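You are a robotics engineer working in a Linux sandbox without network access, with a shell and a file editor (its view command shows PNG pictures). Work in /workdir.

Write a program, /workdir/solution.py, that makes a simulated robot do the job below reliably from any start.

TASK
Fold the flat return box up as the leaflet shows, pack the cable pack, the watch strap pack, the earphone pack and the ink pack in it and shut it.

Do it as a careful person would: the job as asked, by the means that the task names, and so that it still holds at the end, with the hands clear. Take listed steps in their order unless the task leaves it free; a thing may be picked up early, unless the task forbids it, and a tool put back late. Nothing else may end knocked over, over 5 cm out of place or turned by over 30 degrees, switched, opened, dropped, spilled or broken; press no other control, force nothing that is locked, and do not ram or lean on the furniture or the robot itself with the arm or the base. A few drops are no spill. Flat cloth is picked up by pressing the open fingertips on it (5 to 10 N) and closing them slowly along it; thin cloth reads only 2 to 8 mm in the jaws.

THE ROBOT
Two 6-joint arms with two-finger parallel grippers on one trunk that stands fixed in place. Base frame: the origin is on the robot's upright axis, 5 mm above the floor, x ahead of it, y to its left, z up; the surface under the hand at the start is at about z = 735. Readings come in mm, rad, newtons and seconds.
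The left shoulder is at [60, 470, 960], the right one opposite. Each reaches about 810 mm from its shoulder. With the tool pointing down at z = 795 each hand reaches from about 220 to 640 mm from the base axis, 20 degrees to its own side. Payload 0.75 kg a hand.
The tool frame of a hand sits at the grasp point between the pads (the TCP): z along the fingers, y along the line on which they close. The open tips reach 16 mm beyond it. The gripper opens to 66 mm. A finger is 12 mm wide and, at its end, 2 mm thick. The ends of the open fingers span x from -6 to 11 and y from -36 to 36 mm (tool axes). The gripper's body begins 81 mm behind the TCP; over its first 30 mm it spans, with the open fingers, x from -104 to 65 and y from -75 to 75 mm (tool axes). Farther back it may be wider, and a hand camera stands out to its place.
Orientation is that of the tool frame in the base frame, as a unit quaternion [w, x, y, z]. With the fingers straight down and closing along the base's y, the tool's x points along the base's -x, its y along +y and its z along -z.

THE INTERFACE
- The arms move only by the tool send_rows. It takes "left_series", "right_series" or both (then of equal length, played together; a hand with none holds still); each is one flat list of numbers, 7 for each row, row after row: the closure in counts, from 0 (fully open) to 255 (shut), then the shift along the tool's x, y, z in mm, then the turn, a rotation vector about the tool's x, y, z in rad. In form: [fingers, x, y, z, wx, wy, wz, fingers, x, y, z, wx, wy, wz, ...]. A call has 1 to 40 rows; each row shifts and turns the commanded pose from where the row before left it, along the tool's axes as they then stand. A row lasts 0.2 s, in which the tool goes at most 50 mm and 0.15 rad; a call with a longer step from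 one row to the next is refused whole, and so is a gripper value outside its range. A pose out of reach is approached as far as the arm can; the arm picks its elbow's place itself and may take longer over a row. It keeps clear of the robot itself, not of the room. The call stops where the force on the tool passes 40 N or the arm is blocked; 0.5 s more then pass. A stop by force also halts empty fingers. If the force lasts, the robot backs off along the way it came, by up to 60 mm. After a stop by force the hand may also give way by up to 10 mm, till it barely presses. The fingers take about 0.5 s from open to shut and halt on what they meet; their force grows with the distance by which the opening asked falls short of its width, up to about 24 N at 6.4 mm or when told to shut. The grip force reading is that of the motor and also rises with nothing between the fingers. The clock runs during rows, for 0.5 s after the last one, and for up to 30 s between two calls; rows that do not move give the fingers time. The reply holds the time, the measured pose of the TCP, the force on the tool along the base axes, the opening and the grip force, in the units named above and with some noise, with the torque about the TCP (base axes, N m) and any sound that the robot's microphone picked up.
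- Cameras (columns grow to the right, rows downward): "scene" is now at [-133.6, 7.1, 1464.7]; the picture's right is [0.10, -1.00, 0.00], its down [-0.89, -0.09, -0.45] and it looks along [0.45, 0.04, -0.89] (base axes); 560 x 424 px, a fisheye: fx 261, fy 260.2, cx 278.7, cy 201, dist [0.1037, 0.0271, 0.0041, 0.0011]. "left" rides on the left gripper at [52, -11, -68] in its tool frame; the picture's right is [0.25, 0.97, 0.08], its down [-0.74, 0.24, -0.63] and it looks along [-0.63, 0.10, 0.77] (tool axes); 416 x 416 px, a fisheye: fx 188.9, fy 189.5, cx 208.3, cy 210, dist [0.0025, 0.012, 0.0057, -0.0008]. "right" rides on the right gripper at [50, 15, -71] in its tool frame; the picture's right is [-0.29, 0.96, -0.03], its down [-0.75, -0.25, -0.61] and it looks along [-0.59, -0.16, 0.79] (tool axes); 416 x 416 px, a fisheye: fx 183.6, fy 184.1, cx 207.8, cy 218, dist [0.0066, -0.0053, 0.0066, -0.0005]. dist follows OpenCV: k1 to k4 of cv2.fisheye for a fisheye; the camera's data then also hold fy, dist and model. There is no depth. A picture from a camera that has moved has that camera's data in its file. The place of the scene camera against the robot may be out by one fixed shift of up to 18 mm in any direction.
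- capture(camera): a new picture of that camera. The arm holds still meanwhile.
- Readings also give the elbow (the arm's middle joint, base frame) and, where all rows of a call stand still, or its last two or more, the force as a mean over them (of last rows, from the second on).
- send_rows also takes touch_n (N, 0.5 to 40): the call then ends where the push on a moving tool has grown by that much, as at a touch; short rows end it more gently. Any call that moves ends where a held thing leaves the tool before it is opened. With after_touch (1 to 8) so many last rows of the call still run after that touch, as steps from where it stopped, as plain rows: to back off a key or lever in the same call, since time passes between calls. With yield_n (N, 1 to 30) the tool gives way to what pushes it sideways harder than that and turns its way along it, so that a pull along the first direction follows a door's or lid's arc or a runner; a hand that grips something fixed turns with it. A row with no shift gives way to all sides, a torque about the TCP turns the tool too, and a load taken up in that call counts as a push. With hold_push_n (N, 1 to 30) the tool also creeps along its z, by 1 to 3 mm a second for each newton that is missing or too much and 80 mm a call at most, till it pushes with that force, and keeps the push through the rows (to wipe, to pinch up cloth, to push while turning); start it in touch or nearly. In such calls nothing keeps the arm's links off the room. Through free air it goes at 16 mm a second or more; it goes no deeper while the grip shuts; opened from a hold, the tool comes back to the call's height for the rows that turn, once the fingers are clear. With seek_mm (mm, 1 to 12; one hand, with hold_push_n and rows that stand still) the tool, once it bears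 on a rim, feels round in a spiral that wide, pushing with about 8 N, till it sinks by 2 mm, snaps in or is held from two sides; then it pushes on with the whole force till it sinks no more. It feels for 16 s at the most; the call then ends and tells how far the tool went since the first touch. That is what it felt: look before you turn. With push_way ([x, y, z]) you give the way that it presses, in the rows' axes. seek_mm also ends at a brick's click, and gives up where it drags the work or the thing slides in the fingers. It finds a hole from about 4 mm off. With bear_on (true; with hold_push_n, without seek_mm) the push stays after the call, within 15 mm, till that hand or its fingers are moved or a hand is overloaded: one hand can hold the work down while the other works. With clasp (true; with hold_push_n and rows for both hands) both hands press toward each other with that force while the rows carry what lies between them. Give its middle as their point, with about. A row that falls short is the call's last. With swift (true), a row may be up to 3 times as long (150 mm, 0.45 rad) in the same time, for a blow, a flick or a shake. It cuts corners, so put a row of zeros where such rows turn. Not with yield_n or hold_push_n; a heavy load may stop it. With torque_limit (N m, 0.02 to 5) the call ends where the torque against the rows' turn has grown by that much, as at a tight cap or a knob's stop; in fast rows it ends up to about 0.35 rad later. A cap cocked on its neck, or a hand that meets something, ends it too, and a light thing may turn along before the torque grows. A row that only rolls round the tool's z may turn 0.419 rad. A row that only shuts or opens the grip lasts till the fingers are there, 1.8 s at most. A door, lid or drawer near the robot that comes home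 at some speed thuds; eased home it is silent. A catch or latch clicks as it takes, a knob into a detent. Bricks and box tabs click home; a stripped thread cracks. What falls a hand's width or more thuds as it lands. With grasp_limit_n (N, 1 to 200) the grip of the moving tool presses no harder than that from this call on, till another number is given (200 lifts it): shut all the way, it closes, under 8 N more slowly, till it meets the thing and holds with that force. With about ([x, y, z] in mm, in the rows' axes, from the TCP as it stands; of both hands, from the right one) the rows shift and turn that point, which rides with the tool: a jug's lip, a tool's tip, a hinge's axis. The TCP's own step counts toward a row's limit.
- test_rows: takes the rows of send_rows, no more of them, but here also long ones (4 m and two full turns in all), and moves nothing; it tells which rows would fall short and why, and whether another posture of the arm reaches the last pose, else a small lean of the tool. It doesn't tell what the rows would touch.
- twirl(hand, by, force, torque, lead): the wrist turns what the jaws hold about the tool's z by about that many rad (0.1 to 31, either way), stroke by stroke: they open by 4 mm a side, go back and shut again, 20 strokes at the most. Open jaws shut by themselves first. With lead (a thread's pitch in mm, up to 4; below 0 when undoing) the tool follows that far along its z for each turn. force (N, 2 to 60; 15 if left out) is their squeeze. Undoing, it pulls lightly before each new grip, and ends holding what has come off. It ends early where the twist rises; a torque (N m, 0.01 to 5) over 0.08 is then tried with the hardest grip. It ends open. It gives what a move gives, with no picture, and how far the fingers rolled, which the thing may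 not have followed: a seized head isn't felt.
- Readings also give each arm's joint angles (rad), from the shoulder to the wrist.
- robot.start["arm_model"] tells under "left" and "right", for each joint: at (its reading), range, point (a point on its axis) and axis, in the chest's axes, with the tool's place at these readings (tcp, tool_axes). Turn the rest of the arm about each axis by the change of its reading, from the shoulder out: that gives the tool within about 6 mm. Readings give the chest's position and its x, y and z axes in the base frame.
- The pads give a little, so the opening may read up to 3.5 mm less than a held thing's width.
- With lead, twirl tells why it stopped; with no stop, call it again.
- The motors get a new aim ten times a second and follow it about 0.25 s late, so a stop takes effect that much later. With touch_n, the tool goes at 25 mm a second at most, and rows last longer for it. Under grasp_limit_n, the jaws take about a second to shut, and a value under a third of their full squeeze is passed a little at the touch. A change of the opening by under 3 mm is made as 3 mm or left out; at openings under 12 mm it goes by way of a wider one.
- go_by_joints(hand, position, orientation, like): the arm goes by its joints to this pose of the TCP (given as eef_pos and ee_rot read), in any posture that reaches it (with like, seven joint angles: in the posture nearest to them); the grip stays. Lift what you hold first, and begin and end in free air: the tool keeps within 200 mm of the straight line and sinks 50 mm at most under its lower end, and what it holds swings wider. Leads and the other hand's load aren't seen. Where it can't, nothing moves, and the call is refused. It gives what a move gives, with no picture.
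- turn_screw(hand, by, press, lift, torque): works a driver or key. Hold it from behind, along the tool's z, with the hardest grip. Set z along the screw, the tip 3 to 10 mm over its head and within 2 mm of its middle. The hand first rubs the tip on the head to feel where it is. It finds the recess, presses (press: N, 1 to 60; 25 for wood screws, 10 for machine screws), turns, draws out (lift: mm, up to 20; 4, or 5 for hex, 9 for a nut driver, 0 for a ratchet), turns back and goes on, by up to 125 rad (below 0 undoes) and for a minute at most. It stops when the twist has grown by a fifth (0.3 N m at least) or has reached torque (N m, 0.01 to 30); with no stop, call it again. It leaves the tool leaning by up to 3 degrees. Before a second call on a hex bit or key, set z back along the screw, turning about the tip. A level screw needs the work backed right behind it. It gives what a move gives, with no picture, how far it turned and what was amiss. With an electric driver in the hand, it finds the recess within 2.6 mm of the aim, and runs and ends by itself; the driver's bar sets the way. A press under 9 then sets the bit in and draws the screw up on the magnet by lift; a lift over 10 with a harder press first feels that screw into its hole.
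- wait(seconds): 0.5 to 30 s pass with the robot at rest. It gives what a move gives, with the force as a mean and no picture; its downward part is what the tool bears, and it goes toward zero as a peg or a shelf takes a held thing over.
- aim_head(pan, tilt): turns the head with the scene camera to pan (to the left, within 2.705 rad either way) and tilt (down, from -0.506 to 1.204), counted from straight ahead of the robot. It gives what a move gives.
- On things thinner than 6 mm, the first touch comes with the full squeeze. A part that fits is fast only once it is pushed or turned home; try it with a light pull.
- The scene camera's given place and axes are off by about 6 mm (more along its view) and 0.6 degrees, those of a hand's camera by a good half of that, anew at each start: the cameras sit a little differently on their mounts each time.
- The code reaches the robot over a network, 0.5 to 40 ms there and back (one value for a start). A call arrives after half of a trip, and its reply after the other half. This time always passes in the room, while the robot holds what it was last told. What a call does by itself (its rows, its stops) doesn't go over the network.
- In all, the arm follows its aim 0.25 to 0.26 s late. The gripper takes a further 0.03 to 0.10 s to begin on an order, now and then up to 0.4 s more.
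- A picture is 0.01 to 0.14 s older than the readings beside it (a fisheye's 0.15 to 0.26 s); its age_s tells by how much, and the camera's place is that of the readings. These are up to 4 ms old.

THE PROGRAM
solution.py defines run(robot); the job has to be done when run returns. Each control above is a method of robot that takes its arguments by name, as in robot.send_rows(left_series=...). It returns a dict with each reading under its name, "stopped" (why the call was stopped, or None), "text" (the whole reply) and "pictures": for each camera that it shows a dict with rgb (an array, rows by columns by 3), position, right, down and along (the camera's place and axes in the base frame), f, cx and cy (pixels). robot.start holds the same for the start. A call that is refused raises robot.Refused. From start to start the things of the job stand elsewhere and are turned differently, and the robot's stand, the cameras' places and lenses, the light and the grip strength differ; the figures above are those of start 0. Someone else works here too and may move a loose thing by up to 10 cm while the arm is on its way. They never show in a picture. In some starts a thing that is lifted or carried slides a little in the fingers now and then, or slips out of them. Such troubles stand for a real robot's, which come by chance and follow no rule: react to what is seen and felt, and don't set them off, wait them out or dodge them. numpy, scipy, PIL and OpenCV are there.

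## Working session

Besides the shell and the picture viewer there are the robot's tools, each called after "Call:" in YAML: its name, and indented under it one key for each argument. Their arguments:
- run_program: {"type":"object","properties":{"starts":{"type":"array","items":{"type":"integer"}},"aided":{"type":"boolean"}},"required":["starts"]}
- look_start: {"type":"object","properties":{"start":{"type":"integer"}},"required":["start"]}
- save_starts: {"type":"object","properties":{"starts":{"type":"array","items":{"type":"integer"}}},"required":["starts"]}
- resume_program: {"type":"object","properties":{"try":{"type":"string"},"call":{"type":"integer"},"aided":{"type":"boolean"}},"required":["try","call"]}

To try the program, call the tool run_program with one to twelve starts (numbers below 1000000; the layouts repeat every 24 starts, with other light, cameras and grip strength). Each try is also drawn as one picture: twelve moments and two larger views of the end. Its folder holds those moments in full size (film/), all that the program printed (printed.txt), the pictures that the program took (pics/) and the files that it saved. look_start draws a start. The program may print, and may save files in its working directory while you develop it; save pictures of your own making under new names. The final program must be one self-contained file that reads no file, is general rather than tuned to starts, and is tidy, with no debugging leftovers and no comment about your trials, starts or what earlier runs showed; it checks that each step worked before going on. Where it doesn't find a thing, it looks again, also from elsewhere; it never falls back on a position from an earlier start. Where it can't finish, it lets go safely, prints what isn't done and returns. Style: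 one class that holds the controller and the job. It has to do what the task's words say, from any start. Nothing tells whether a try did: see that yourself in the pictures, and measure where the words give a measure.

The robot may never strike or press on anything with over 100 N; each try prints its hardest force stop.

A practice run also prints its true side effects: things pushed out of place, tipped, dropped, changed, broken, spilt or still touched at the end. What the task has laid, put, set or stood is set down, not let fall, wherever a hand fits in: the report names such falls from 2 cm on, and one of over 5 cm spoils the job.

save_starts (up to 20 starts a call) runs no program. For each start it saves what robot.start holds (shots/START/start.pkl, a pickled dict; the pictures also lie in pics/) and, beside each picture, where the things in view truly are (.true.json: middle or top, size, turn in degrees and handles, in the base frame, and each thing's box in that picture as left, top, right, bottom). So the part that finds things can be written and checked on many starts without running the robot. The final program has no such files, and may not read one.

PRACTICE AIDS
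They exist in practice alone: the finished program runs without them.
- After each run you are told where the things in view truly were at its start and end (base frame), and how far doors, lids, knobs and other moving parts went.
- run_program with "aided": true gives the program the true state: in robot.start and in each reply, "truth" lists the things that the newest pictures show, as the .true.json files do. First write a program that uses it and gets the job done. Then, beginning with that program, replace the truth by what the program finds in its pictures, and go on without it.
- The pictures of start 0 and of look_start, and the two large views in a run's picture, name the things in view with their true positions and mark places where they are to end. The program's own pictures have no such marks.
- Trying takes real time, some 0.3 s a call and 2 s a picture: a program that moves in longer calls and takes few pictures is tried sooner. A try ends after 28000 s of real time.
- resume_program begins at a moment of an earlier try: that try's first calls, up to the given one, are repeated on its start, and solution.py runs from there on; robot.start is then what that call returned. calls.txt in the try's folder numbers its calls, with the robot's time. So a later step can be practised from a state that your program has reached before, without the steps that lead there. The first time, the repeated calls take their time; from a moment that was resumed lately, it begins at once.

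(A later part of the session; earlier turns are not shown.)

```bash
cd /workdir && cat dev/ex.py
```

```text
from rb import *
sind=lambda a:np.sin(np.radians(a)); cosd=lambda a:np.cos(np.radians(a))
UP=V(0,0,1)
def G(gap): return float(np.clip(255*(1-gap/66),0,255))
class X(C):
    def loc(s): s.o,s.B=s.box()
    def W(s,*p): return s.o+s.B@V(*p)
    def ori(s,y,lean=(0,0)):
        """tool with closing axis y (box frame), body leaning by lean (deg, box x,y)"""
        l=V(*lean); a=np.linalg.norm(l); z=-V(*(l/max(a,1e-9)*sind(a)),cosd(a))
        return s.B@tool(z,V(*y,0) if len(y)==2 else y)
    def at(s,p,R,gap=0,f=0):
        """pose with the tip of finger f (+1,-1, 0 middle) at box point p"""
        return (s.W(*p)-R@V(0,f*gap/2,16),R,G(gap))
    def solve(s,h,p,R):
        a=s.arm[h]; best=None
        sg=1 if h=='right' else -1
        az=sg*np.arctan2(p[1]-a.pt[0][1],p[0]-a.pt[0][0])
        for r in(-2,0,2):
            q,e=s.ik(h,p,R,V(az,.7,1.2,0,1.,r))
            sc=e+.01*abs(q[3])
            if best is None or sc<best[0]: best=(sc,q)
        return best[1],best[0]
    def fly(s,h,goal,up=None):
        """lift, go by joints, come down"""
        p,R,g=goal; p0,R0=s.goal[h]; z=max(p[2],p0[2],s.o[2]+(up or 100)); P=s.path(h,[(V(p0[0],p0[1],z),R0,None)],25)
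        q0,_=s.ik(h,P[-1][0],R0,s.qd[h]); q1,e=s.solve(h,V(p[0],p[1],z),R)
        if e>1: s.say('fly unreachable',h,e,q1)
        n=int(np.ceil(np.abs(q1-q0).max()/.07))+1
        for i in range(1,n+1):
            pp,RR=true_pose(s.arm[h],q0+(q1-q0)*i/n,s.cal[h]); pp[2]=max(pp[2],z); P.append((pp,RR,g))
        P+=s.line(P[-1],goal,15); s.play({h:P})
    def go(s,h,pts,step=8,tag=None,wait=0):
        P=s.path(h,pts,step); s.play({h:P+[P[-1]]*wait})
        if tag: s.tell(tag,h)
    def hold(s,h,xy,R,gap=0,push=13):
        s.fly(h,s.at((*xy,12),R,gap)); s.settle(h,1.2)
        p,R,g=s.at((*xy,3),R,gap); rad=unit((p-s.arm[h].pt[0])*V(1,1,0))
        s.go(h,[(p,R,g),(p-UP*push-rad*push*.25,R,g)],4,'hold'); s.loc()
    def lift(s,h,dz=90):
        p,R=s.pose(h); s.go(h,[(p+UP*5,s.goal[h][1],None)],5); s.go(h,[(p+UP*dz,s.goal[h][1],None)],25)
    def park(s,h):
        sg=1 if h=='left' else -1; p=V(330,sg*330 if h=='right' else 200,1000); s.fly(h,(p,DOWN,s.g[h]))
    def flick(s,h,hinge,out,L,R,f,push=12,to=60):
        hinge=V(*hinge,0); out=V(*out,0); P=lambda r,z:s.at(hinge+out*r+UP*z,R,66,f)
        s.fly(h,P(L+5,5)); s.settle(h)
        s.go(h,[P(L+4,-.5)],3,'dn'); 
        if s.err(h)[2]>1: s.go(h,[P(L+4,-2)],3,'dn')
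        s.go(h,[P(L,0),P(L-push,0)],3,'in')
        s.play({h:[P((L-push)*cosd(a),2+(L-push*.5)*sind(a)) for a in np.arange(10,to+1,10)]}); s.tell('flick',h)
        s.go(h,[P((L+6)*cosd(to),2+(L+6)*sind(to))],8,'rel')
    def anchor(s,h):
        s.cmd[h]=s.read(h); s.qd[h]=s.q(h); s.goal[h]=s.pose(h)

    K=V(70,320,227,25,130,10)
    def rows(s,h,path):
        out=[]; s.__dict__.setdefault('F',{k:V(0,0,0) for k in H})
        for p,R,g,*F in path:
            F=F[0] if F else V(0,0,0); s.F[h]=F
            q,e=s.ik(h,p,R,s.qd[h])
            assert e<5,('unreachable',h,p,round(e,1),q)
            if np.abs(q-s.qd[h]).max()>.3: s.say('fast',h,q,s.qd[h])
            J=s.arm[h].jac(q)[2]; tau=J[:3].T@F/1000
            s.dir[h]=np.clip(s.dir[h]+(q-s.qd[h])/0.001,-1,1); s.qd[h]=q; s.goal[h]=(p,R); s.g[h]=g
            u=(s.dir[h]+1)/2; Gv=grav(s.arm[h],q)-tau; s.qc=q+tau/s.K+(s.lead[h][0]-V(2.5,max(9.5,2.8*Gv[1]),9.5,5,3,3.5)/1000)*(1-u)+(s.lead[h][1]+V(2.5,9.5,9.5,5,3,3.5)/1000)*u
            pc,Rc=s.arm[h].fk(s.qc); p0,R0=s.cmd[h]; out.append([g,*(R0.T@(pc-p0)),*logR(R0.T@Rc)]); s.cmd[h]=(pc,Rc)
        return out
    def push(s,h,pts,F,step=8,tag=None,wait=0):
        P=s.path(h,pts,step); P=[(*p,V(*F)) for p in P+[P[-1]]*wait]; s.play({h:P})
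        if tag: s.tell(tag,h)
    def tip(s,h,f=0):
        p,R=s.pose(h); return s.B.T@(p+R@V(0,f*s.last[h+'_finger_gap']/2,16)-s.o)
    def toward(s,h,xy,lean):
        d=s.B.T@(s.arm[h].pt[0]-s.W(*xy,0)); return unit(d[:2])*lean
    def hold(s,h,xy,lean=35,f=20,z=2.5):
        l=s.toward(h,xy,lean) if np.isscalar(lean) else V(*lean); y=l
        R=min((s.ori(y,l),s.ori(-y,l)),key=lambda R:abs(s.solve(h,*s.at((*xy,z),R)[:2])[0][5]))
        s.fly(h,s.at((*xy,z+10),R)); s.settle(h,1.5,2)
        P=s.path(h,[s.at((*xy,z),R)],4); s.play({h:P+[(*P[-1],-UP*f*k) for k in(.3,.6,1)]}); s.tell('hold',h); s.loc()
    def lift(s,h,dz=90):
        p,R=s.goal[h]; s.play({h:[(p,R,s.g[h]),(p+UP*4,R,s.g[h])]+s.path(h,[(p+UP*dz,R,None)],25)})
    def side(s,h,p,out,lean=(0,0)):
        return min((1,-1),key=lambda f:abs(s.solve(h,*s.at(p,s.ori(f*out,lean))[:2])[0][5]))
    def flick(s,h,hinge,out,L,to=64,pre=16,lean=(0,0),f=None):
        hinge=V(*hinge,0); out=V(*out,0); f=f or s.side(h,hinge,out); R=s.ori(f*out,out[:2]*6+lean); P=lambda r,z:s.at(hinge+out*r+UP*z,R,66,f)
        s.fly(h,P(L+4,6)); s.settle(h,1,2)
        s.push(h,[P(L+4,-.5)],-UP*3,3,'dn'); z=s.tip(h,f)[2]; s.say('   tip',s.tip(h,f)); o=s.B@out
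        s.play({h:[P(L+3,z+.5),P(L,z+.5),(*P(L,z+.5),-o*4),(*P(L,z+.5),-o*6),(*P(L,z),-o*6-UP*5)]}); s.tell('in',h); s.say('   tip',s.tip(h,f))
        rad=lambda a:o*cosd(a)+UP*sind(a)
        s.play({h:[(*P(L,z),-o*pre*.7),(*P(L,z),-o*pre)]+[(*P(L*cosd(a),z+L*sind(a)),-rad(a)*pre*min(1,1.4-a/60)+3*rad(a+90)) for a in np.arange(8,to+1,8)]}); s.tell('flick',h); s.say('   tip',s.tip(h,f))
        s.go(h,[P((L+3)*cosd(to-10),(L+3)*sind(to-10)),P(L+6,25)],8,'rel'); s.loc()
        return f
    def sweep(s,h,hinge,out,pts,f,tag='sweep',lean=(0,0),gap=66):
        hinge=V(*hinge,0); out=V(*out,0)
        s.go(h,[s.at(hinge+out*r+UP*z,s.ori(f*out,out[:2]*t+lean),gap,f) for r,z,t in pts],6,tag); s.say('   tip',s.tip(h,f))
def arc(r,angs,t): return [(r*cosd(a),1.5+r*sind(a),t) for a in angs]
class Y(X):
    def park(s,h):
        sg=1 if h=='left' else -1; p=V(350,-400 if h=='right' else 220,940); s.fly(h,(p,DOWN,s.g[h]))
    def carry(s,h,p,out,lean,sites):
        out=V(*out,0); f=s.side(h,p,out,out[:2]*lean); R=s.ori(f*out,out[:2]*lean); s.fly(h,s.at(p,R,30)); s.move(h,*s.goal[h],255,wait=2); s.tell('grip',h)
        p,R=s.goal[h]; pl=s.B.T@(p-s.o)+UP*2; Rl=s.B.T@R
        s.go(h,[(V(x,y,s.o[2])+Rz(a)@pl,Rz(a)@Rl,None) for x,y,a in sites],15,'carry')
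        s.move(h,*s.goal[h],G(30),wait=1); s.lift(h); s.loc()
    def now(s,k): return s.truth()[k]['now']
    def ear(s,h,sx,sy,sig,shut=9,r=34):
        u=V(sx*cosd(sig),0,sind(sig)); n=V(-sx*sind(sig),0,cosd(sig)); root=V(sx*86.5,sy*65.6,1.5)+u*25
        out=V(sx,0,0); lean=out[:2]*(90-sig); f=s.side(h,root,out,lean); R=s.ori(f*out,lean)
        def P(e,gap,rr=r,dz=0): return s.at(root+rr*(cosd(e)*V(0,sy,0)+sind(e)*n)+u*dz,R,gap,-f)
        s.fly(h,P(-35,50,dz=35)); s.go(h,[P(-35,50)]+[P(e,50) for e in range(-20,125,20)],8,'swing'); s.pic(h)
        mid=root-V(0,sy*r*.85,0)
        for gap in (30,20,13,shut): s.go(h,[s.at(mid-n*1.5,R,gap,f)],5,f'pinch{gap}')
        s.pic(h)
        s.go(h,[s.at(mid-n*6,R,40,f)]+[P(e,50) for e in (120,100,80,60,45)]+[P(45,50,dz=60)],8,'back'); s.loc()
    def ear(s,h,sx,sy,sig,to=162,r=40,depth=13):
        u=V(sx*cosd(sig),0,sind(sig)); n=V(-sx*sind(sig),0,cosd(sig)); root=V(sx*86.5,sy*65.6,1.5)+u*(43-depth)
        def P(e,gap,f,dz=0):
            d=cosd(e)*V(0,sy,0)+sind(e)*n; R=s.B@tool(-u,f*np.cross(u,d)); return (*s.at(root+r*d+u*dz,R)[:2],G(gap))
        f=min((1,-1),key=lambda f:abs(s.solve(h,*P(to/2,0,f)[:2])[0][5]))
        s.fly(h,P(0,40,f,30)); s.settle(h,1,2); s.go(h,[P(0,40,f)]); s.go(h,[P(0,0,f)],wait=2,tag='grip')
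        s.go(h,[P(e,0,f) for e in np.linspace(0,90,7)],tag='90'); s.go(h,[P(e,0,f) for e in np.linspace(90,to,6)],tag='end'); s.call('wait',seconds=5)
        s.go(h,[P(e,0,f) for e in np.linspace(to,90,6)],tag='90'); s.go(h,[P(90,30,f)],wait=1); s.go(h,[P(90,30,f,70)],20,'up'); s.loc()
    def flick(s,h,hinge,out,L,to=64,pre=16,lean=(0,0),f=None,spiral=0,roll=0,da=8):
        hinge=V(*hinge,0); out=V(*out,0); f=f or s.side(h,hinge,out); P=lambda r,z,t=6:s.at(hinge+out*r+UP*z,s.ori(f*out,out[:2]*t+lean),66,f)
        s.fly(h,P(L+4,6)); s.settle(h,1,2)
        s.push(h,[P(L+4,-.5)],-UP*2,3,'dn'); z=s.tip(h,f)[2]; s.say('   tip',s.tip(h,f)); o=s.B@out
        s.play({h:[P(L+3,z+.5),P(L,z+.5),(*P(L,z+.5),-o*4),(*P(L,z+.5),-o*6),(*P(L,z),-o*6-UP*5)]}); s.tell('in',h); s.say('   tip',s.tip(h,f))
        L=(s.tip(h,f)-hinge)@out
        rad=lambda a:o*cosd(a)+UP*sind(a)
        s.play({h:[(*P(L,z),-o*pre*.7),(*P(L,z),-o*pre)]+[(*P((L-spiral*a/to)*cosd(a),z+(L-spiral*a/to)*sind(a),6+roll*a/to),-rad(a)*pre*min(1,1.4-a/60)+3*rad(a+90)) for a in np.arange(da,to+1,da)]}); s.tell('flick',h); s.say('   tip',s.tip(h,f))
        return f
    def joints(s,h):
        q=s.q(h); J=s.arm[h].jac(q)[2]; tau=J[:3].T@V(*s.last[h+'_contact_force'])/1000+J[3:].T@V(*s.last[h+'_wrist_torque'])
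        qc,_=s.arm[h].ik(*s.cmd[h],q); s.say('   dq',((qc-q)*1000).round(0),'tau',(-tau).round(2),'qd-q',((s.qd[h]-q)*1000).round(0),'dir',s.dir[h].round(0),'G',grav(s.arm[h],q)[1:3].round(1))
    def chain(s,t,h,f):
        T=s.truth(); g=lambda k:T.get(k,{}).get('now',np.nan); a=np.array([g(k) for k in('front wall','wall top','inner wall')]); b=T.get('',{})
        s.say(s.n,t,s.tip(h,f).round(1),'chain',a,'sides',g('left side'),g('right side'),'ears',g('left front ear'),g('right front ear'),b.get('centre'),b.get('yaw'),b.get('tilt'),(s.B.T@s.last[h+'_contact_force']).round(0),s.last[h+'_finger_gap'])
class Z(Y):
    def rep(c,tag,h,f,name):
        p,R=c.pose(h); g=c.last[h+'_finger_gap']; T=c.truth(); b=T.get('',{})
        c.say(c.n,tag,c.tip(h,f).round(1),'gap',g,c.last[h+'_finger_force'],'F',(c.B.T@c.last[h+'_contact_force']).round(0),[T.get(k,{}).get('now') for k in name.split(',')],b.get('centre'),b.get('yaw'),b.get('tilt'))
    def pinch(c,h,name,hinge,out,L,N=26,sq=6,to=48,a=9,steps=((2,5,9,13,18,24),(28,32,36),(40,44,48),(54,))):
        hinge=V(*hinge,0); out=V(*out,0); f=c.side(h,hinge,out); gap=L+a; R=lambda t:c.ori(f*out,out[:2]*t)
        PB=lambda r,z,t: c.at(hinge+out*r+UP*z,R(t),gap,f)
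        c.fly(h,PB(L+4,6,6)); c.settle(h,1,2); c.go(h,[PB(L+4,.3,6),PB(L-3,.3,6)],3); c.rep('in',h,f,name)
        sh=(c.tip(h,f)-hinge)@out-L; c.o=c.o+c.B@out*sh
        A=c.tip(h,-f); A[2]=3; t0=np.degrees(2.3/gap)
        PA=lambda t,n,g,ask: (*c.at(A,R(t),g,-f)[:2],G(ask),-UP*n-c.B@out*n*.22)
        c.play({h:[PA(4,0,gap,gap),PA(t0,3,gap,gap),PA(t0,8,gap,gap),PA(t0,14,gap,gap)]}); c.rep('press',h,f,name)
        A[2]=c.tip(h,-f)[2]
        c.play({h:[PA(t0,N,gap,gap),PA(t0,N,gap-1,gap-sq)]}); c.rep('close',h,f,name); ask=gap-sq
        if c.last[h+'_finger_gap']-ask<3.4: ask-=3; c.play({h:[PA(t0,N,gap-3,ask)]}); c.rep('close',h,f,name)
        A[:2]=c.tip(h,-f)[:2]; a=c.last[h+'_finger_gap']-L
        def S(sig,n=N,more=0):
            e=V(a+L*cosd(sig),L*sind(sig)-2.3); g=np.linalg.norm(e)+more; return PA(-np.degrees(np.arctan2(e[1],e[0])),n,g,g if more else ask)
        for A_ in steps:
            A_=[x for x in A_ if x<=to]
            if A_: c.play({h:[S(x) for x in A_]}); c.rep(A_[-1],h,f,name)
        c.play({h:[S(to-7,22),S(to-14,18),S(to-21,14),S(to-26,10),S(to-26,6,4),S(to-26,0,4)]}); c.rep('open',h,f,name)
        return f
    def roll(c,h,name,hinge,out,L,f,s0=27,t=40,site=None,to=141,flat=176):
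        hinge=V(*hinge,1.5); out=V(*out,0); R=lambda t:c.ori(f*out,out[:2]*t); u=lambda a:out*cosd(a)+UP*sind(a)
        edge=hinge+L*u(s0)+1.5*u(s0-90); d=min(22,(edge[2]-2)/cosd(t)); r=L-d
        tipB=edge-d*u(90-t); p,RR=c.goal[h]
        c.go(h,[(p+UP*8,RR,None),c.at(edge+UP*10+out*12,R(0),40,f),c.at(edge+out*8,R(t),22,f),c.at(tipB+out*10+UP*2,R(t),22,f)],8); c.rep('near',h,f,name); c.settle(h,1,2)
        c.go(h,[c.at(tipB+out*4,R(t),22,f),c.at(tipB-out*9,R(t),22,f)],4); c.rep('under',h,f,name)
        c.go(h,[(*c.goal[h],255)],wait=1); c.rep('shut',h,f,name); c.pic(h)
        c.o=c.o+c.B@out*((c.tip(h)+d*u(90-t)-edge)@out)
        P=lambda a,dz=0:c.at(hinge+r*u(a)+UP*dz,R(90-a))
        c.go(h,[P(90-t)],5); c.rep('grip',h,f,name)
        c.push(h,[P(a) for a in np.linspace(90-t,90,4)],-UP*2); c.rep('90',h,f,name); r=c.tip(h)[2]-1.5
        if site:
            c.go(h,[P(90,2)]); c.o=V(site[0],site[1],c.o[2]); c.B=Rz(site[2]); c.go(h,[P(90,2)],15); c.rep('site',h,f,name)
        c.go(h,[P(a) for a in np.linspace(90,to,6)]); c.rep('to',h,f,name); c.mark()
        if flat:
            c.o=c.o+c.B@out*((c.tip(h)-hinge-r*u(to))@out)*0
            Q=lambda a,t,g:c.at(hinge+r*u(a)+1.5*u(a-90),R(t),g,f); g=L-r+9
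            c.go(h,[Q(to+2,90-to+6,7),Q(to+6,-32,12),Q(to+12,-15,g),Q(to+18,0,g)],4); c.rep('pivot',h,f,name)
            c.go(h,[Q(168,8,g),Q(flat,14,g)],3); c.rep('flat',h,f,name); c.push(h,[Q(flat,14,g)],-UP*14); c.rep('flat',h,f,name); c.pic(h)
            c.go(h,[Q(a,10,g) for a in(165,150,130,110,95,85)],6); p,RR=c.goal[h]; c.go(h,[(p+UP*70,RR,None)],20); c.rep('end',h,f,name)
        c.pic(h); c.loc()
    def crimp(c,h,name,hinge,out,L,f,s0,s1,a,d1=None,N=20,sq=2.5,z0=3,pic=False,press=0):
        hinge=V(*hinge,0); out=V(*out,0); R=lambda t:c.ori(f*out,out[:2]*t); u=lambda a:V(cosd(a),sind(a))
        A=hinge-out*a+UP*3; E=lambda s,r=L:V(a,-1.5)+r*u(s)+1.5*u(s-90)
        d0=E(s0)[1] if d1 is None else d1
        def geo(s):
            e=E(s); D=np.linalg.norm(e); t=np.degrees(np.arctan2(e[1],e[0])-np.arcsin(min(1,d0/D))); g=np.sqrt(max(D*D-d0*d0,0))
            b=E(s,L-d0); tb=np.degrees(np.arctan2(b[1],b[0]))
            return (t,g) if s<90+tb else (tb,np.linalg.norm(b))
        PA=lambda t,n,g,ask,dz=0: (*c.at(A+UP*dz,R(-t),g,-f)[:2],G(ask),-UP*n)
        S=lambda s,n=N,q=sq:PA(geo(s)[0],n,geo(s)[1],geo(s)[1]-q)
        t,g=geo(s0); g0=min(66,g+6); c.say('crimp',[(s,*np.round(geo(s))) for s in np.linspace(s0,s1,6)])
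        p,RR=c.goal[h]; c.go(h,[(p+UP*3,RR,None),PA(t,0,g0,g0,4)[:3]],6); c.settle(h,1.5,1)
        c.play({h:[PA(t,0,g0,g0),PA(t,5,g0,g0),PA(t,12,g0,g0),PA(t,N,g0,g0)]}); c.rep('press',h,-f,name)
        ss=np.linspace(s0,s1,int((s1-s0)/6)+1)
        for part in np.array_split(ss,3): c.play({h:[S(s) for s in part]}); c.rep('%d'%part[-1],h,-f,name)
        if press: t,g=geo(s1); c.play({h:[PA(t-press,N,g,g)]*2}); c.rep('flat',h,f,name)
        if s1>136: c.call('wait',seconds=12)
        if pic: c.pic(h)
        rest=.62*s1-5 if s1>100 else .55*s1-5; ss=np.linspace(s1,rest,int((s1-rest)/8)+1); t,g=geo(rest); g0=min(66,g+5)
        c.play({h:[S(s,N*.8,1) for s in ss[1:]]+[PA(t,8,g0,g0),PA(t,0,g0,g0)]}); c.rep('back',h,-f,name)
    def crimp(c,h,name,hinge,out,L,f,s0,s1,a=None,cap=38,N=20,sq=2.5,pic=False,press=0):
        hinge=V(*hinge,0); out=V(*out,0); R=lambda t:c.ori(f*out,out[:2]*t); u=lambda a:V(cosd(a),sind(a))
        a=min(a or 99,63-L*cosd(s0)-1.5*sind(s0))
        A=hinge-out*a+UP*3; E=lambda s,r=L:V(a,-1.5)+r*u(s)+1.5*u(s-90)
        d0=E(s0)[1]
        def geo(s):
            e=E(s); t=np.degrees(np.arctan2(e[1],e[0])-np.arcsin(min(1,d0/np.linalg.norm(e))))
            b=E(s,.6*L); tb=np.degrees(np.arctan2(b[1],b[0]))
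            t=min(cap,max(t,(s-s0)*.6),tb if s>100 else 99) if s0>55 else (t if s<=110 else np.interp(s,(110,160),(geo(110)[0],46)))
< truncated lines 211-296 >
...,15); c.settle(h,1.5,1); c.go(h,[P(0,0,f)],wait=1); c.rep('grip',h,0,BK)
    for A in(np.linspace(0,60,4),np.linspace(60,to,4)): c.go(h,[P(e,0,f) for e in A]); c.rep(A[-1],h,0,BK)
    c.call('wait',seconds=4); c.go(h,[P(e,0,f) for e in np.linspace(to,66,4)]); c.go(h,[P(66,24,f)],wait=1); c.go(h,[P(66,24,f,85)],20); c.rep('up',h,0,BK); c.pic(h); c.loc(); c.mark()
def wing2(c,h,sx,beta,a=22,r=30):
    u,n=lidframe(beta); Hh=V(sx*82.2,69,1.5)+u*(205-69); u2=lambda e:V(cosd(e),sind(e)); to3=lambda v:sx*EX*v[0]+n*v[1]
    def P(e,f,back=0,out=0,ask=None):
        t=45
        for _ in range(5): A=V(-a,-1.5-6*cosd(t)); D=r*u2(e)-1.5*u2(e+90)-6*u2(t+90)-A; t=min(90,np.degrees(np.arctan2(D[1],D[0])))
        g=np.linalg.norm(D); return (*c.at(Hh+to3(A)+u*back-n*out,c.B@tool(-u,f*to3(u2(t))),g,-f)[:2],G(g if ask is None else ask))
    f=min((1,-1),key=lambda f:abs(c.solve(h,*P(110,f)[:2])[0][5]))
    c.fly(h,P(30,f,85,8),190); c.go(h,[P(30,f,0,8)],15); c.settle(h,1.5,1); c.rep('in',h,-f,BK); c.pic(h)
    for A in((45,60,75,90),(105,120,135),(150,165,175)): c.go(h,[P(e,f,out=-5) for e in A],5); c.rep(A[-1],h,-f,BK)
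    c.go(h,[P(175,f,out=-5,ask=0)],wait=1); c.rep('shut',h,-f,BK)
    c.go(h,[P(e,f) for e in(160,140,120,100,80,60)]+[P(50,f,0,8)],6); c.go(h,[P(50,f,90,8)],20); c.pic(h); c.rep('out',h,-f,BK); c.loc(); c.mark()
def flap(c,h,beta,b1=25,to=125):
    def P(e,g,f,back=0):
        b=beta+(b1-beta)*max(0,e-70)/(to-70); d,m=lidframe(b+e); return (*c.at(V(0,69,1.5)+173*lidframe(b)[0]+(20+back)*d,c.B@tool(-d,f*m))[:2],G(g))
    f=min((1,-1),key=lambda f:abs(c.solve(h,*P(to/2,0,f)[:2])[0][5]))
    c.fly(h,P(0,50,f,35),190); c.go(h,[P(0,50,f)],15); c.settle(h,1.5,1); c.go(h,[P(0,0,f)],wait=1); c.rep('grip',h,0,BK)
    for A in(np.linspace(0,70,5),np.linspace(70,to,5)): c.go(h,[P(e,0,f) for e in A]); c.rep(A[-1],h,0,BK)
    c.call('wait',seconds=4); c.go(h,[P(e,0,f) for e in np.linspace(to,70,5)]); c.go(h,[P(70,30,f)],wait=1); c.go(h,[P(70,30,f,50)],20); c.rep('up',h,0,BK); c.pic(h); c.loc(); c.mark()
def flap2(c,h,beta,r=27):
    u,n=lidframe(beta); Hh=V(0,69,1.5)+173*u; f=np.sign((c.B.T@c.goal[h][1][:,0])@EX)*np.sign(tool(-u,n)[0,0]); R=c.B@tool(-u,f*n)
    def P(e,w,back=0,ask=None):
        p=r*V(cosd(e),sind(e))+1.5*V(sind(e),-cosd(e)); g=p[1]+1.5+w; return (*c.at(Hh+u*(p[0]+back)+n*p[1],R,g,f)[:2],G(g if ask is None else ask))
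    c.fly(h,P(65,16,25),190); c.settle(h,1.5,1); c.rep('at',h,f,BK)
    for A in(((65,16),(80,16),(95,16),(110,14)),((120,6),(135,0),(150,0),(165,0),(175,0))): c.go(h,[P(*a) for a in A],4); c.rep(A[-1],h,f,BK)
    c.go(h,[P(175,0,ask=0)],wait=1); c.call('wait',seconds=3); c.rep('shut',h,f,BK); c.mark()
    c.go(h,[P(e,6) for e in(160,140,120,100,80)]+[P(80,8,50)],8); c.pic(h); c.rep('out',h,f,BK); c.loc(); c.mark()
def lidpt(b,l,r,n=0): u,m=lidframe(b+l); return V(0,69,1.5)+45.2*lidframe(b)[0]+r*u+n*m
def flap2(c,h,beta,r=27):
    u,n=lidframe(beta); f=np.sign((c.B.T@c.goal[h][1][:,0])@EX)*np.sign(tool(-u,n)[0,0])
    def P(e,w,back=0,ask=None,b=beta,l=0):
        u,n=lidframe(b+l); p=r*V(cosd(e),sind(e))+1.5*V(sind(e),-cosd(e)); g=p[1]+1.5+w
        return (*c.at(lidpt(b,l,127.8+p[0]+back,p[1]),c.B@tool(-u,f*n),g,f)[:2],G(g if ask is None else ask))
    c.fly(h,P(65,16,25),190); c.settle(h,1.5,1); c.rep('at',h,f,BK)
    for A in(((65,16),(80,16),(95,16),(110,14)),((120,6),(135,0),(150,0),(160,0))): c.go(h,[P(*a) for a in A],4); c.rep(A[-1],h,f,BK)
    c.go(h,[(*c.goal[h],255)],wait=1); c.go(h,[P(175,0,ask=0)]); c.rep('shut',h,f,BK); c.mark()
    c.lift('left'); c.park('left')
    for A in(((55,0),(70,0),(88,0)),((90,15),(90,30),(90,45))): c.push(h,[P(175,0,0,0,*a) for a in A],-UP*3); c.rep(A[-1],h,f,BK)
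    c.call('wait',seconds=6); c.mark()
    c.go(h,[P(175,0,0,0,*a) for a in((70,35),(52,25))]); c.rep('back',h,f,BK)
    c.go(h,[P(e,6,b=52,l=25) for e in(160,140,120,100,80)]+[P(80,8,50,b=52,l=25)],8); c.pic(h); c.rep('out',h,f,BK); c.loc(); c.mark()
def shut(c,h,b0=52,l0=25):
    f=c.side(h,(0,0,100),V(0,1,0))
    def P(b,l,t,d=18,fw=0): R=c.ori((0,f),(0,-t)); return c.at(lidpt(b,l,127.8-d,-4-d*max(0,sind(t+27-(b+l-90))))-V(0,fw,0),R)
    c.fly(h,P(b0-8,l0,10),220)
    for A in(((b0,l0,15),(70,32,25),(90,42,30)),((90,55,25,18,3),(90,65,20,18,3)),((90,78,10,18,3),),((90,86,0,18,3),),((90,91,0,18,3),)):
        c.go(h,[P(*a) for a in A],6); c.pic('scene'); c.rep(A[-1],h,0,BK); c.mark()
    for F in(8,16,25): c.push(h,[P(90,92,0,18,3)],-UP*F,wait=1); c.rep(F,h,0,BK)
    c.call('wait',seconds=8); c.mark(); c.lift(h,120); c.pic('scene'); c.rep('off',h,0,BK)
def jump(c,h,p,R):
    q,e=c.solve(h,p,R); pp,RR=c.arm[h].fk(q); x,y,z,w=Rot.from_matrix(RR).as_quat()
    c.call('go_by_joints',hand=h,position=pp.tolist(),orientation=[w,x,y,z],like=np.insert(q,2,0).tolist()); c.anchor(h); c.say('jump',c.q(h)-q,c.last['stopped'],c.last['time_s'])
def shut(c,h,b0=39):
    f=np.sign((c.B.T@c.goal[h][1][:,0])@EX)*np.sign(tool(-UP,V(0,-1,0))[0,0])
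    def P(b,l,t=None,g=4.5,fw=0,up=0):
        u,n=lidframe(b+l if t is None else 90+t)
        return (*c.at(lidpt(b,l,101,-1.5)+V(0,-fw,up),c.B@tool(-u,f*n),g,-f)[:2],G(g if g>5 else 0))
    for A in([P(b0+5,0,fw=3,up=3),P(65,0,fw=8,up=6),P(90,0,fw=12,up=6)],[P(90,15,fw=14,up=6),P(90,30,fw=16,up=6),P(90,45,fw=18,up=5)],[P(90,57,fw=20,up=4)],
             [P(90,57,57,25,20,2),P(90,58,45,45,21),P(90,61,30,60,23),P(90,65,15,66,25)],[P(90,78,8,66,28)],[P(90,86,4,66,30)],[P(90,91,0,66,31)]):
        c.go(h,A,6); c.pic('scene'); c.rep('',h,-f,BK); c.mark()
    for F in(8,16,25): c.push(h,[A[-1]],-UP*F,wait=1); c.rep(F,h,-f,BK)
    c.call('wait',seconds=8); c.mark(); c.lift(h,120); c.pic('scene'); c.rep('off',h,0,BK)
def shut(c,h,b0=42,l0=33):
    f=c.side(h,(0,70,40),V(0,1,0),(0,35))
    def P(b,t,g,n=0): u,m=lidframe(b); return c.at(V(0,69,1.5)+38*u-(1.5+n)*m,c.ori((0,f),(0,t)),g,f)
    def Q(l,g=66): 
        A=V(0,70.5,39.5); r=np.linspace(0,80,161); D=np.array([lidpt(90,l,x,-1.5)-A for x in r]); d=D[np.argmin(abs(np.linalg.norm(D,axis=1)-g))]
        return P(90,np.degrees(np.arctan2(d[2],-d[1])),g,-2)
    c.fly(h,P(b0,56,0,22),200); c.settle(h,1.5,1)
    for A in([P(b0,56,0,4),P(60,56,0,4),P(75,56,0,2),P(90,56,0,0)],[Q(l0+3,20),Q(l0+5,45),Q(l0+5)],[Q(55)],[Q(70)],[Q(80)],[Q(91)]):
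        c.go(h,A,6); c.pic('scene'); c.rep('',h,f,BK); c.mark()
    for F in(8,16): c.push(h,[A[-1]],-UP*F,wait=1); c.rep(F,h,-f,BK)
    c.call('wait',seconds=8); c.mark(); c.lift(h,120); c.pic('scene'); c.rep('off',h,0,BK)
def shut(c,h,b0=42,l0=33):
    f=np.sign(tool(-UP,EX)[1,0])*-1
    def P(b,l,r,t,n=0): R=c.ori((f,0),(0,t)); p,R,g=c.at(lidpt(b,l,r,-1.5-n),R); return p-R[:,0]*0,R,G(50)
    c.say(c.solve(h,*P(b0,l0,45,50,40)[:2]),c.solve(h,*P(90,90,50,15)[:2]))
    c.fly(h,P(b0,l0,60,55,60),220); c.settle(h,1.5,1)
    for A in([P(b0,l0,40,55,8),P(65,l0,38,50,5)],[P(90,l0,38,45,5)],[P(90,45,40,40,4)],[P(90,58,42,32,2)],[P(90,70,44,25,1)],[P(90,80,46,20)],[P(90,91,48,15)]):
        c.go(h,A,6); c.pic('scene'); c.rep('',h,0,BK); c.mark()
    for F in(8,16): c.push(h,[A[-1]],-UP*F,wait=1); c.rep(F,h,0,BK)
    c.call('wait',seconds=8); c.mark(); c.lift(h,120); c.pic('scene'); c.rep('off',h,0,BK)
def flappt(b,l,e,r,n=0): u,m=lidframe(b+l+e); return lidpt(b,l,127.8)+r*u+n*m
def shut(c,h,b0=39,L='left'):
    f=np.sign(tool(-UP,EX)[1,0])*-1
    def P(b,l,r,t,n=0): R=c.ori((f,0),(0,t)); p,R,g=c.at(lidpt(b,l,r,-1.5-n),R); return p-R[:,0]*0,R,G(50)
    c.say(c.solve(h,*P(b0,0,140,55,25)[:2]),c.solve(h,*P(90,90,50,15)[:2]))
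    c.fly(h,P(b0,0,135,55,25),220); c.settle(h,1.5,1)
    for A in([P(b0,0,108,55,14),P(60,0,98,55,7)],[P(75,0,70,55,6)],[P(85,5,45,52,5)],[P(90,33,38,45,5)],[P(90,45,40,40,4),P(90,58,42,32,2)],[P(90,72,44,25,1)]):
        c.go(h,A,6); c.pic('scene'); c.rep('',h,0,BK)
    c.mark()
def tuck(c,h,L='left'):
    f=np.sign(tool(-UP,EX)[1,0])*-1
    def P(b,l,r,t,n=0): R=c.ori((f,0),(0,t)); p,R,g=c.at(lidpt(b,l,r,-1.5-n),R); return p-R[:,0]*0,R,G(50)
    RL=c.goal[L][1]; Q=lambda l,e,r,n=2:c.at(flappt(90,l,e,r,-1.5-n),RL)
    c.go(L,[c.at((0,-100,42),RL),c.at((0,-100,85),RL),Q(68,70,24,10)]); c.settle(L,1.5,1); c.rep('at',L,0,BK)
    for e in(80,90,103): c.go(L,[Q(68,e,24)],4); c.pic('scene'); c.rep(e,L,0,BK)
    c.mark()
    for l,r in((74,22),(80,18)): c.play({h:c.path(h,[P(90,l+2,46,22)],2),L:c.path(L,[Q(l,101,r)],4)}); c.pic('scene'); c.rep(l,L,0,BK)
    c.go(L,[c.at((0,-90,58),RL)]); c.rep('out',L,0,BK)
    c.go(h,[P(90,91,48,15)],4); c.rep('91',h,0,BK)
    for F in(8,): c.push(h,[P(90,91,48,15)],-UP*F,wait=1); c.rep(F,h,0,BK)
    c.call('wait',seconds=8); c.mark(); c.lift(h,120); c.pic('scene'); c.rep('off',h,0,BK); c.call('wait',seconds=30); c.pic('scene'); c.rep('off',h,0,BK)
def vert(c,h,p,a):
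    return min((tool(-UP,(cosd(a+k),sind(a+k),0)) for k in(0,180)),key=lambda R:abs(c.solve(h,p,R)[0][5]))
def shift(c,h,name,xy,a,floor):
    c.pic(h); T=c.truth()
    if name not in T: c.pic('scene'); T=c.truth()
    t=T[name]; w=min(t['size'][:2]); yaw=t['yaw']+(0 if t['size'][0]<t['size'][1] else 90)
    p=V(*t['centre'][:2],t['foot_top_z'][0]+6+16); R=vert(c,h,p,yaw)
    c.fly(h,(p+UP*20,R,G(w+18)),110); c.settle(h,1.5,1); c.go(h,[(p,R,None)]); c.move(h,p,R,255,wait=2,grasp_limit_n=8); c.say(name,h,w,c.last[h+'_finger_gap'],c.last[h+'_finger_force'])
    p=V(*xy,floor+6+16); R=vert(c,h,p,a); c.fly(h,(p+UP*8,R,255),110)
    if c.last['stopped']: c.say('lost at',c.pose(h)[0]); c.move(h,*c.goal[h],0); return shift(c,h,name,xy,a,floor)
    c.settle(h,1.5,1); c.go(h,[(p,R,None)],3); c.move(h,p,R,G(w+7),wait=2,grasp_limit_n=200); c.go(h,[(p+UP*20,R,None)]); c.lift(h,90)
def packs(c):
    for name,xy in(('cable pack',(-36,24)),('watch strap pack',(36,27)),('earphone pack',(31,-18)),('ink pack',(-31,-20))):
        shift(c,'left',name,(290,-12),0,c.o[2]); c.fly('left',(V(330,300,900),c.goal['left'][1],0))
        p=c.W(*xy,3); shift(c,'right',name,p[:2],np.degrees(np.arctan2(c.B[1,1],c.B[0,1])),p[2]); c.pic('right'); c.loc(); c.say(c.B.T@(c.truth()[name]['centre']-c.o),c.o); c.fly('right',(V(350,-350,930),c.goal['right'][1],0))
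def tuck(c,h,L='left'):
    f=np.sign(tool(-UP,EX)[1,0])*-1
    def P(l,r,t,F): R=c.ori((f,0),(0,t)); p,R,g=c.at(lidpt(90,l,r,-1.5),R); return p,R,G(50),-F*c.B@lidframe(90+l)[1]
    def lam(): t=c.tip(h)-V(0,69,46.7); return 90-np.degrees(np.arctan2(t[2]-1.6,-t[1]))
    RL=c.goal[L][1]; Q=lambda l,e,r,n=2,F=0:(*c.at(flappt(90,l,e,r,-1.5-n),RL),c.B@V(0,F,0))
    c.play({h:[P(68,r,25,4) for r in(46,52,58,64,70)]}); l=lam(); c.rep(l,h,0,BK)
    c.go(L,[c.at((0,-100,42),RL),c.at((0,-100,85),RL),Q(l,70,19,10)[:3]]); c.settle(L,1.5,1); c.rep('at',L,0,BK)
    c.play({L:[Q(l,70,19,6),Q(l,70,19,2)]+[Q(l,e,19,1,(e-70)/5) for e in(78,86,94,103)]}); c.pic('scene'); c.rep('in',L,0,BK); c.mark()
    for A in(np.linspace(l,76,4),np.linspace(76,80,3)): c.play({h:[P(a,70,22,6) for a in A],L:[Q(a,101,19,1,6) for a in A]}); c.pic('scene'); c.rep(lam(),L,0,BK)
    c.go(L,[c.at((0,-90,58),RL)]); c.rep('out',L,0,BK)
    c.play({h:[P(a,70,15,8) for a in(82,85,88,91,91)]}); c.rep('91',h,0,BK)
    for F in(14,20): c.play({h:[P(91,70,15,F)]*2}); c.rep(F,h,0,BK)
    c.call('wait',seconds=8); c.mark(); c.lift(h,120); c.pic('scene'); c.rep('off',h,0,BK); c.call('wait',seconds=30); c.pic('scene'); c.rep('off',h,0,BK)
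def shut(c,h,b0=39,L='left',part=(0,1)):
    f=c.side(h,(0,70,60),V(0,1,0),(0,35)); A=V(0,70,38)
    def P(b,l,r,t,n=0): return c.at(lidpt(b,l,r,-1.5-n),c.ori((0,f),(0,t)),66,-f)
    def Q(l,F=0,Fy=0):
        D=np.array([lidpt(90,l,x,-1.5)-A for x in np.linspace(0,80,321)]); d=D[np.argmin(abs(np.linalg.norm(D,axis=1)-66))]
        return (*c.at(A,c.ori((0,f),(0,np.degrees(np.arctan2(d[2],-d[1])))),66,f),-F*c.B@lidframe(90+l)[1]-c.B@V(0,Fy,0))
    def lam(): t=c.tip(h,-f)-V(0,69,46.7); return 90-np.degrees(np.arctan2(t[2]-1.6,-t[1]))
    if 0 in part:
        c.say(c.solve(h,*P(b0,0,135,55,25)[:2]),c.solve(h,*Q(45)[:2]),c.solve(h,*Q(90)[:2]))
        c.fly(h,P(b0,0,135,55,25),220); c.settle(h,1.5,1)
        for S in([P(b0,0,110,55,14),P(60,0,100,55,4)],[P(75,0,70,55,2)],[P(85,5,56,55,2)],[P(90,33,55,53,1)]):
            c.go(h,S,6); c.pic('scene'); c.rep('',h,-f,BK)
        c.play({h:[Q(l,3) for l in range(42,68,3)]}); c.pic('scene'); c.rep(lam(),h,f,BK); c.mark()
    RL=c.goal[L][1]; T=lambda l,e,r,n=2,F=0:(*c.at(flappt(90,l,e,r,-1.5-n),RL),c.B@V(0,F,0)); l=lam()
    c.go(L,[c.at((0,-100,42),RL),c.at((0,-100,80),RL),T(l,70,25,10)[:3]]); c.settle(L,1.5,1); c.pic('scene'); c.rep('at',L,0,BK)
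    E=(78,86,94,102,110); c.play({L:[T(l,70,25,6),T(l,70,25,2)]+[T(l,e,25,1,(e-70)/4) for e in E],h:[Q(66,3)]*2+[Q(66,3,(e-70)/4) for e in E]}); c.pic('scene'); c.rep('in',L,0,BK); c.rep(lam(),h,f,BK); c.mark()
    for S in(np.linspace(66,72,4),np.linspace(72,77,3)): c.play({h:[Q(a,7,10) for a in S],L:[T(a,108,25,1,10) for a in S]}); c.pic('scene'); c.rep(lam(),L,0,BK)
    c.play({h:[Q(a,14,10) for a in(78,80,81)]}); c.rep(lam(),L,0,BK)
    c.play({L:c.path(L,[c.at((0,-90,58),RL)],8),h:[Q(81,10,3),Q(81,8)]}); c.rep('out',L,0,BK)
    c.play({h:[Q(a,10) for a in(82,85,88,91,91)]}); c.rep('91',h,f,BK)
    for F in(16,22): c.play({h:[Q(92,F)]*2}); c.rep(F,h,f,BK)
    c.call('wait',seconds=8); c.mark(); c.lift(h,120); c.pic('scene'); c.rep('off',h,0,BK); c.call('wait',seconds=30); c.pic('scene'); c.rep('off',h,0,BK)
def tuck(c,h,L='left'):
    f=c.side(h,(0,70,60),V(0,1,0),(0,35)); A=V(0,70.5,38); off={h:V(0,0,0),L:V(0,0,0)}
    def Q(l):
        D=np.array([lidpt(90,l,x,-1.5)-A for x in np.linspace(0,80,321)]); d=D[np.argmin(abs(np.linalg.norm(D,axis=1)-66))]
        return c.at(A,c.ori((0,f),(0,np.degrees(np.arctan2(d[2],-d[1])))),66,f)
    def lam(): t=c.tip(h,-f)-V(0,69,46.7); return 90-np.degrees(np.arctan2(t[2]-1.6,-t[1]))
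    def run(P):
        c.play({k:[(p+off[k],R,g) for p,R,g in S] for k,S in P.items()})
        for k,S in P.items():
            p,R,g=S[-1]; v=V(0,-f*33*(k==h),16); pp,RR=c.pose(k); off[k]=np.clip(off[k]+.7*(p+R@v-pp-RR@v),-15,15)
        c.pic('scene'); c.rep(round(lam()),L,0,BK); c.say('    ',c.tip(h,f),c.tip(h,-f),c.B.T@off[h],c.B.T@off[L])
    run({h:[Q(66)]}); run({h:[Q(66)]}); run({h:[Q(66)]})
    RL=c.goal[L][1]; T=lambda l,e,r,n=2:c.at(flappt(90,l,e,r,-1.5-n),RL); l=lam()
    c.go(L,[c.at((0,-100,42),RL),c.at((0,-100,80),RL),T(l,70,25,10)]); c.settle(L,1.5,1); c.pic('scene'); c.rep('at',L,0,BK)
    run({L:[T(l,70,25,6),T(l,70,25,2)]+[T(l,e,25,1) for e in (78,86,94,102,110)],h:[Q(66)]}); run({L:[T(66,110,25,1)],h:[Q(66)]}); c.mark()
    for S in(np.linspace(68,72,3),np.linspace(73,77,3)): run({h:[Q(a) for a in S],L:[T(a,108,25,1) for a in S]})
    for k in range(3):
        run({h:[Q(a) for a in(79,82)]})
        if lam()>80: break
    c.go(L,[c.at((0,-90,58),RL)]); c.rep('out',L,0,BK)
    run({h:[Q(a) for a in(85,88,91,91)]}); run({h:[Q(93)]})
    c.call('wait',seconds=8); c.mark(); c.lift(h,120); c.pic('scene'); c.rep('off',h,0,BK); c.call('wait',seconds=30); c.pic('scene'); c.rep('off',h,0,BK)
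```

```bash
cd /workdir && cat dev/rb.py; cat solution.py; cat truth.py mont.py
```

```text
from kin import *
import pickle,time
H=('left','right')
def true_pose(a,q,c):
    p,R=a.fk(q+c[:6]); B=rotv([c[9],c[10],0]); return B@(p-a.pt[1])+a.pt[1]+c[6:9],B@R
class C:
    def __init__(s,robot,cal=None,state=None):
        s.r=robot; s.last=robot.start; s.log=[]; s.out=open('out.txt','w'); s.n=0
        if state:
            S=pickle.load(open(f'/workdir/runs/{state[0]}/state_{state[1]}.pkl','rb')); s.__dict__.update(S); return
        s.arm={h:Arm(robot.start,h) for h in H}; s.cal=cal or {h:np.zeros(17) for h in H}
        s.cmd={h:s.read(h) for h in H}; s.g={'left':0,'right':0}
        s.lead={h:np.zeros((2,6)) for h in H}
        s.qd={h:s.q(h) for h in H}; s.dir={h:np.zeros(6) for h in H}; s.goal={h:s.pose(h) for h in H}
    def mark(s):
        pickle.dump({k:v for k,v in s.__dict__.items() if k not in('r','last','log','out','tell')},open(f'state_{s.n}.pkl','wb')); s.say('MARK',s.n)
    def say(s,*a): print(*a,file=s.out,flush=True)
    def call(s,name,**k):
        r=getattr(s.r,name)(**k); s.n+=1
        if 'time_s' in r: s.last=r
        elif 'truth' in r: s.last=dict(s.last,truth=r['truth'])
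        return r
    def read(s,h): return np.array(s.last[h+'_eef_pos']),quatR(s.last[h+'_ee_rot'])
    def q(s,h):
        q=np.array(s.last[h+'_joint angles'])[USED]; p,R=s.read(h); pp,RR,J=s.arm[h].jac(q); W=V(10,10,10,1000,1000,1000)
        J=J*W[:,None]; return q+np.linalg.solve(J.T@J+np.eye(6)*1500**2,J.T@(np.r_[p-pp,logR(R@RR.T)]*W))
    def pose(s,h): return true_pose(s.arm[h],s.q(h),s.cal[h])
    def ik(s,h,p,R,q):
        a=s.arm[h];c=s.cal[h];B=rotv([c[9],c[10],0]); q,e=a.ik(B.T@(p-a.pt[1]-c[6:9])+a.pt[1],B.T@R,q+c[:6]); return q-c[:6],e
    def rows(s,h,path):
        out=[]
        for p,R,g in path:
            q,e=s.ik(h,p,R,s.qd[h])
            if e>1: s.say('unreachable',h,p,round(e,1),q)
            s.dir[h]=np.clip(s.dir[h]+(q-s.qd[h])/0.001,-1,1); s.qd[h]=q; s.goal[h]=(p,R); s.g[h]=g
            u=(s.dir[h]+1)/2; G=grav(s.arm[h],q); s.qc=q+(s.lead[h][0]-V(2.5,2.8*G[1],9.5,5,3,3.5)/1000)*(1-u)+(s.lead[h][1]+V(2.5,9.5,9.5,5,3,3.5)/1000)*u
            pc,Rc=s.arm[h].fk(s.qc); p0,R0=s.cmd[h]; out.append([g,*(R0.T@(pc-p0)),*logR(R0.T@Rc)]); s.cmd[h]=(pc,Rc)
        return out
    def play(s,paths,**k):
        n=max(len(p) for p in paths.values()); rows={h:s.rows(h,p+[p[-1]]*(n-len(p))) for h,p in paths.items()}
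        K=[int(max(max(np.linalg.norm(R[i][1:4])/49,np.linalg.norm(R[i][4:])/.148) for R in rows.values()))+1 for i in range(n)]; n=sum(K)
        rows={h:[[r[0],*(rotv(V(*r[4:])*j/k).T@r[1:4]/k),*(V(*r[4:])/k)] for r,k in zip(R,K) for j in range(k)] for h,R in rows.items()}
        for i in range(0,n,40):
            s.call('send_rows',**{h+'_series':[float(x) for r in R[i:i+40] for x in r] for h,R in rows.items()},**k)
            for l in s.last['text'].split('\n'):
                if not l.startswith(('left_','right_','time','chest','head','stops so far','left joints allow','right joints allow')): s.say('   >>',l)
            if s.last['stopped']:
                for h in paths: s.cmd[h]=s.read(h); s.qd[h]=s.q(h); s.goal[h]=s.pose(h)
                for h in H:
                    if h not in paths:
                        s.cmd[h]=s.read(h)
                        if np.any(s.F[h]): s.play({h:[(*s.goal[h],s.g[h],s.F[h]*k) for k in(.5,1)]})
                break
        for h in paths: assert np.linalg.norm(s.err(h))<30,(h,s.err(h),s.q(h),s.qd[h])
        s.log.append(('move',s.n,dict(s.goal),dict(s.cmd),{h:s.pose(h) for h in H},s.last))
    def line(s,a,b,step=30,turn=0.11):
        (p0,R0,g0),(p,R,g)=a,b; w=logR(R0.T@R)
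        n=int(max(1,np.ceil(np.linalg.norm(p-p0)/step),np.ceil(np.linalg.norm(w)/turn)))
        return [(p0+(p-p0)*i/n,R0@rotv(w*i/n),g0+(g-g0)*i/n) for i in range(1,n+1)]
    def path(s,h,pts,step=30,turn=0.11):
        a=(*s.goal[h],s.g[h]);P=[]
        for b in pts: b=(V(*b[0]),b[1],b[2] if len(b)>2 and b[2] is not None else a[2]); P+=s.line(a,b,step,turn); a=b
        return P
    def move(s,h,p,R,g=None,step=30,wait=0,**k):
        P=s.path(h,[(p,R,g)],step); s.play({h:P+[P[-1]]*wait},**k)
    def err(s,h): return s.pose(h)[0]-s.goal[h][0]
    def settle(s,h,tol=0.7,n=4):
        for i in range(n):

            if np.linalg.norm(s.err(h))<tol: break
            e=np.clip(s.qd[h]-s.q(h),-.015,.015)
            for j in range(6):
                if abs(s.dir[h][j])>.9: k=int(s.dir[h][j]>0); s.lead[h][k,j]+=e[j]*.8; s.lead[h][1-k,j]+=e[j]*.5
                if abs(e[j])>.001: s.dir[h][j]=np.sign(e[j])
            s.move(h,*s.goal[h])
    def touch(s,h,step=1.,f=3,n=12):
        p,R=s.goal[h]; e0=s.err(h)[2]
        for i in range(n):
            p=p-V(0,0,step); s.move(h,p,R); s.tell('   touch z=%.1f'%s.pose(h)[0][2],h)
            if s.err(h)[2]-e0>f or s.last[h+'_contact_force'][2]>6: break
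    def pic(s,c):
        r=s.call('capture',camera=c); s.log.append(('pic',s.n,c,r['pictures'][c],s.last))
        import cv2; cv2.imwrite(f'p{s.n:04d}_{c}.png',r['pictures'][c]['rgb'][:,:,::-1]); return r['pictures'][c]
    def save(s): pickle.dump(s.log,open('log.pkl','wb'))
    def truth(s): return {t['name'].replace('flat return box','').strip():t for t in s.last.get('truth',[])}
    def box(s):
        T=s.truth(); b=T['']; a=b['yaw']
        if 'right side' in T and 'left side' in T: d=V(*T['right side']['pivot'])-T['left side']['pivot']; a=np.degrees(np.arctan2(d[1],d[0]))
        return V(*b['centre'])-V(0,0,1.5),Rz(a)
    def tell(s,tag,h):
        T=s.truth(); b=T.get('',{})
        s.say(s.n,tag,'err',s.err(h).round(1),'F',s.last[h+'_contact_force'],'gap',s.last[h+'_finger_gap'],'box',b.get('centre'),b.get('yaw'),b.get('tilt'),' '.join(''.join(w[0] for w in k.split())+'=%.0f'%t['now'] for k,t in sorted(T.items()) if abs(t.get('now',0))>.5))
def tool(z,y):
    z=unit(z); y=unit(V(*y)-z*(z@V(*y))); return np.c_[np.cross(y,z),y,z]
import sys; sys.path.insert(0,'/workdir/dev')
from ex import *
def run(robot):
    c=Z(robot,state=('081_start4',470)); h='right'; L='left'; c.tell=lambda *a:0; c.pic('scene'); c.loc()
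    tuck(c,h)
import json,pickle,numpy as np
def load(i):
    T={}
    for c in ['scene','left','right']:
        for t in json.load(open(f'/workdir/shots/{i}/pics/000_{c}.true.json'))['things']: T[t['name'].replace('flat return box','B').strip()]=t
    return T,pickle.load(open(f'/workdir/shots/{i}/start.pkl','rb'))
import sys,cv2,numpy as np
def mont(files,cols,scale=1,crop=None,label=True):
    ims=[]
    for f in files:
        im=cv2.imread(f) if isinstance(f,str) else f
        if crop: im=im[crop[1]:crop[3],crop[0]:crop[2]]
        im=cv2.resize(im,None,fx=scale,fy=scale,interpolation=cv2.INTER_CUBIC)
        if label and isinstance(f,str): cv2.putText(im,f[-28:],(3,14),0,0.45,(0,255,255),1)
        ims.append(im)
    h=max(i.shape[0] for i in ims);w=max(i.shape[1] for i in ims)
    rows=(len(ims)+cols-1)//cols
    M=np.zeros((rows*h,cols*w,3),np.uint8)
    for k,i in enumerate(ims): M[k//cols*h:k//cols*h+i.shape[0],k%cols*w:k%cols*w+i.shape[1]]=i
    return M
if __name__=='__main__':
    cv2.imwrite(sys.argv[1],mont(sys.argv[4:],int(sys.argv[2]),float(sys.argv[3])))
```

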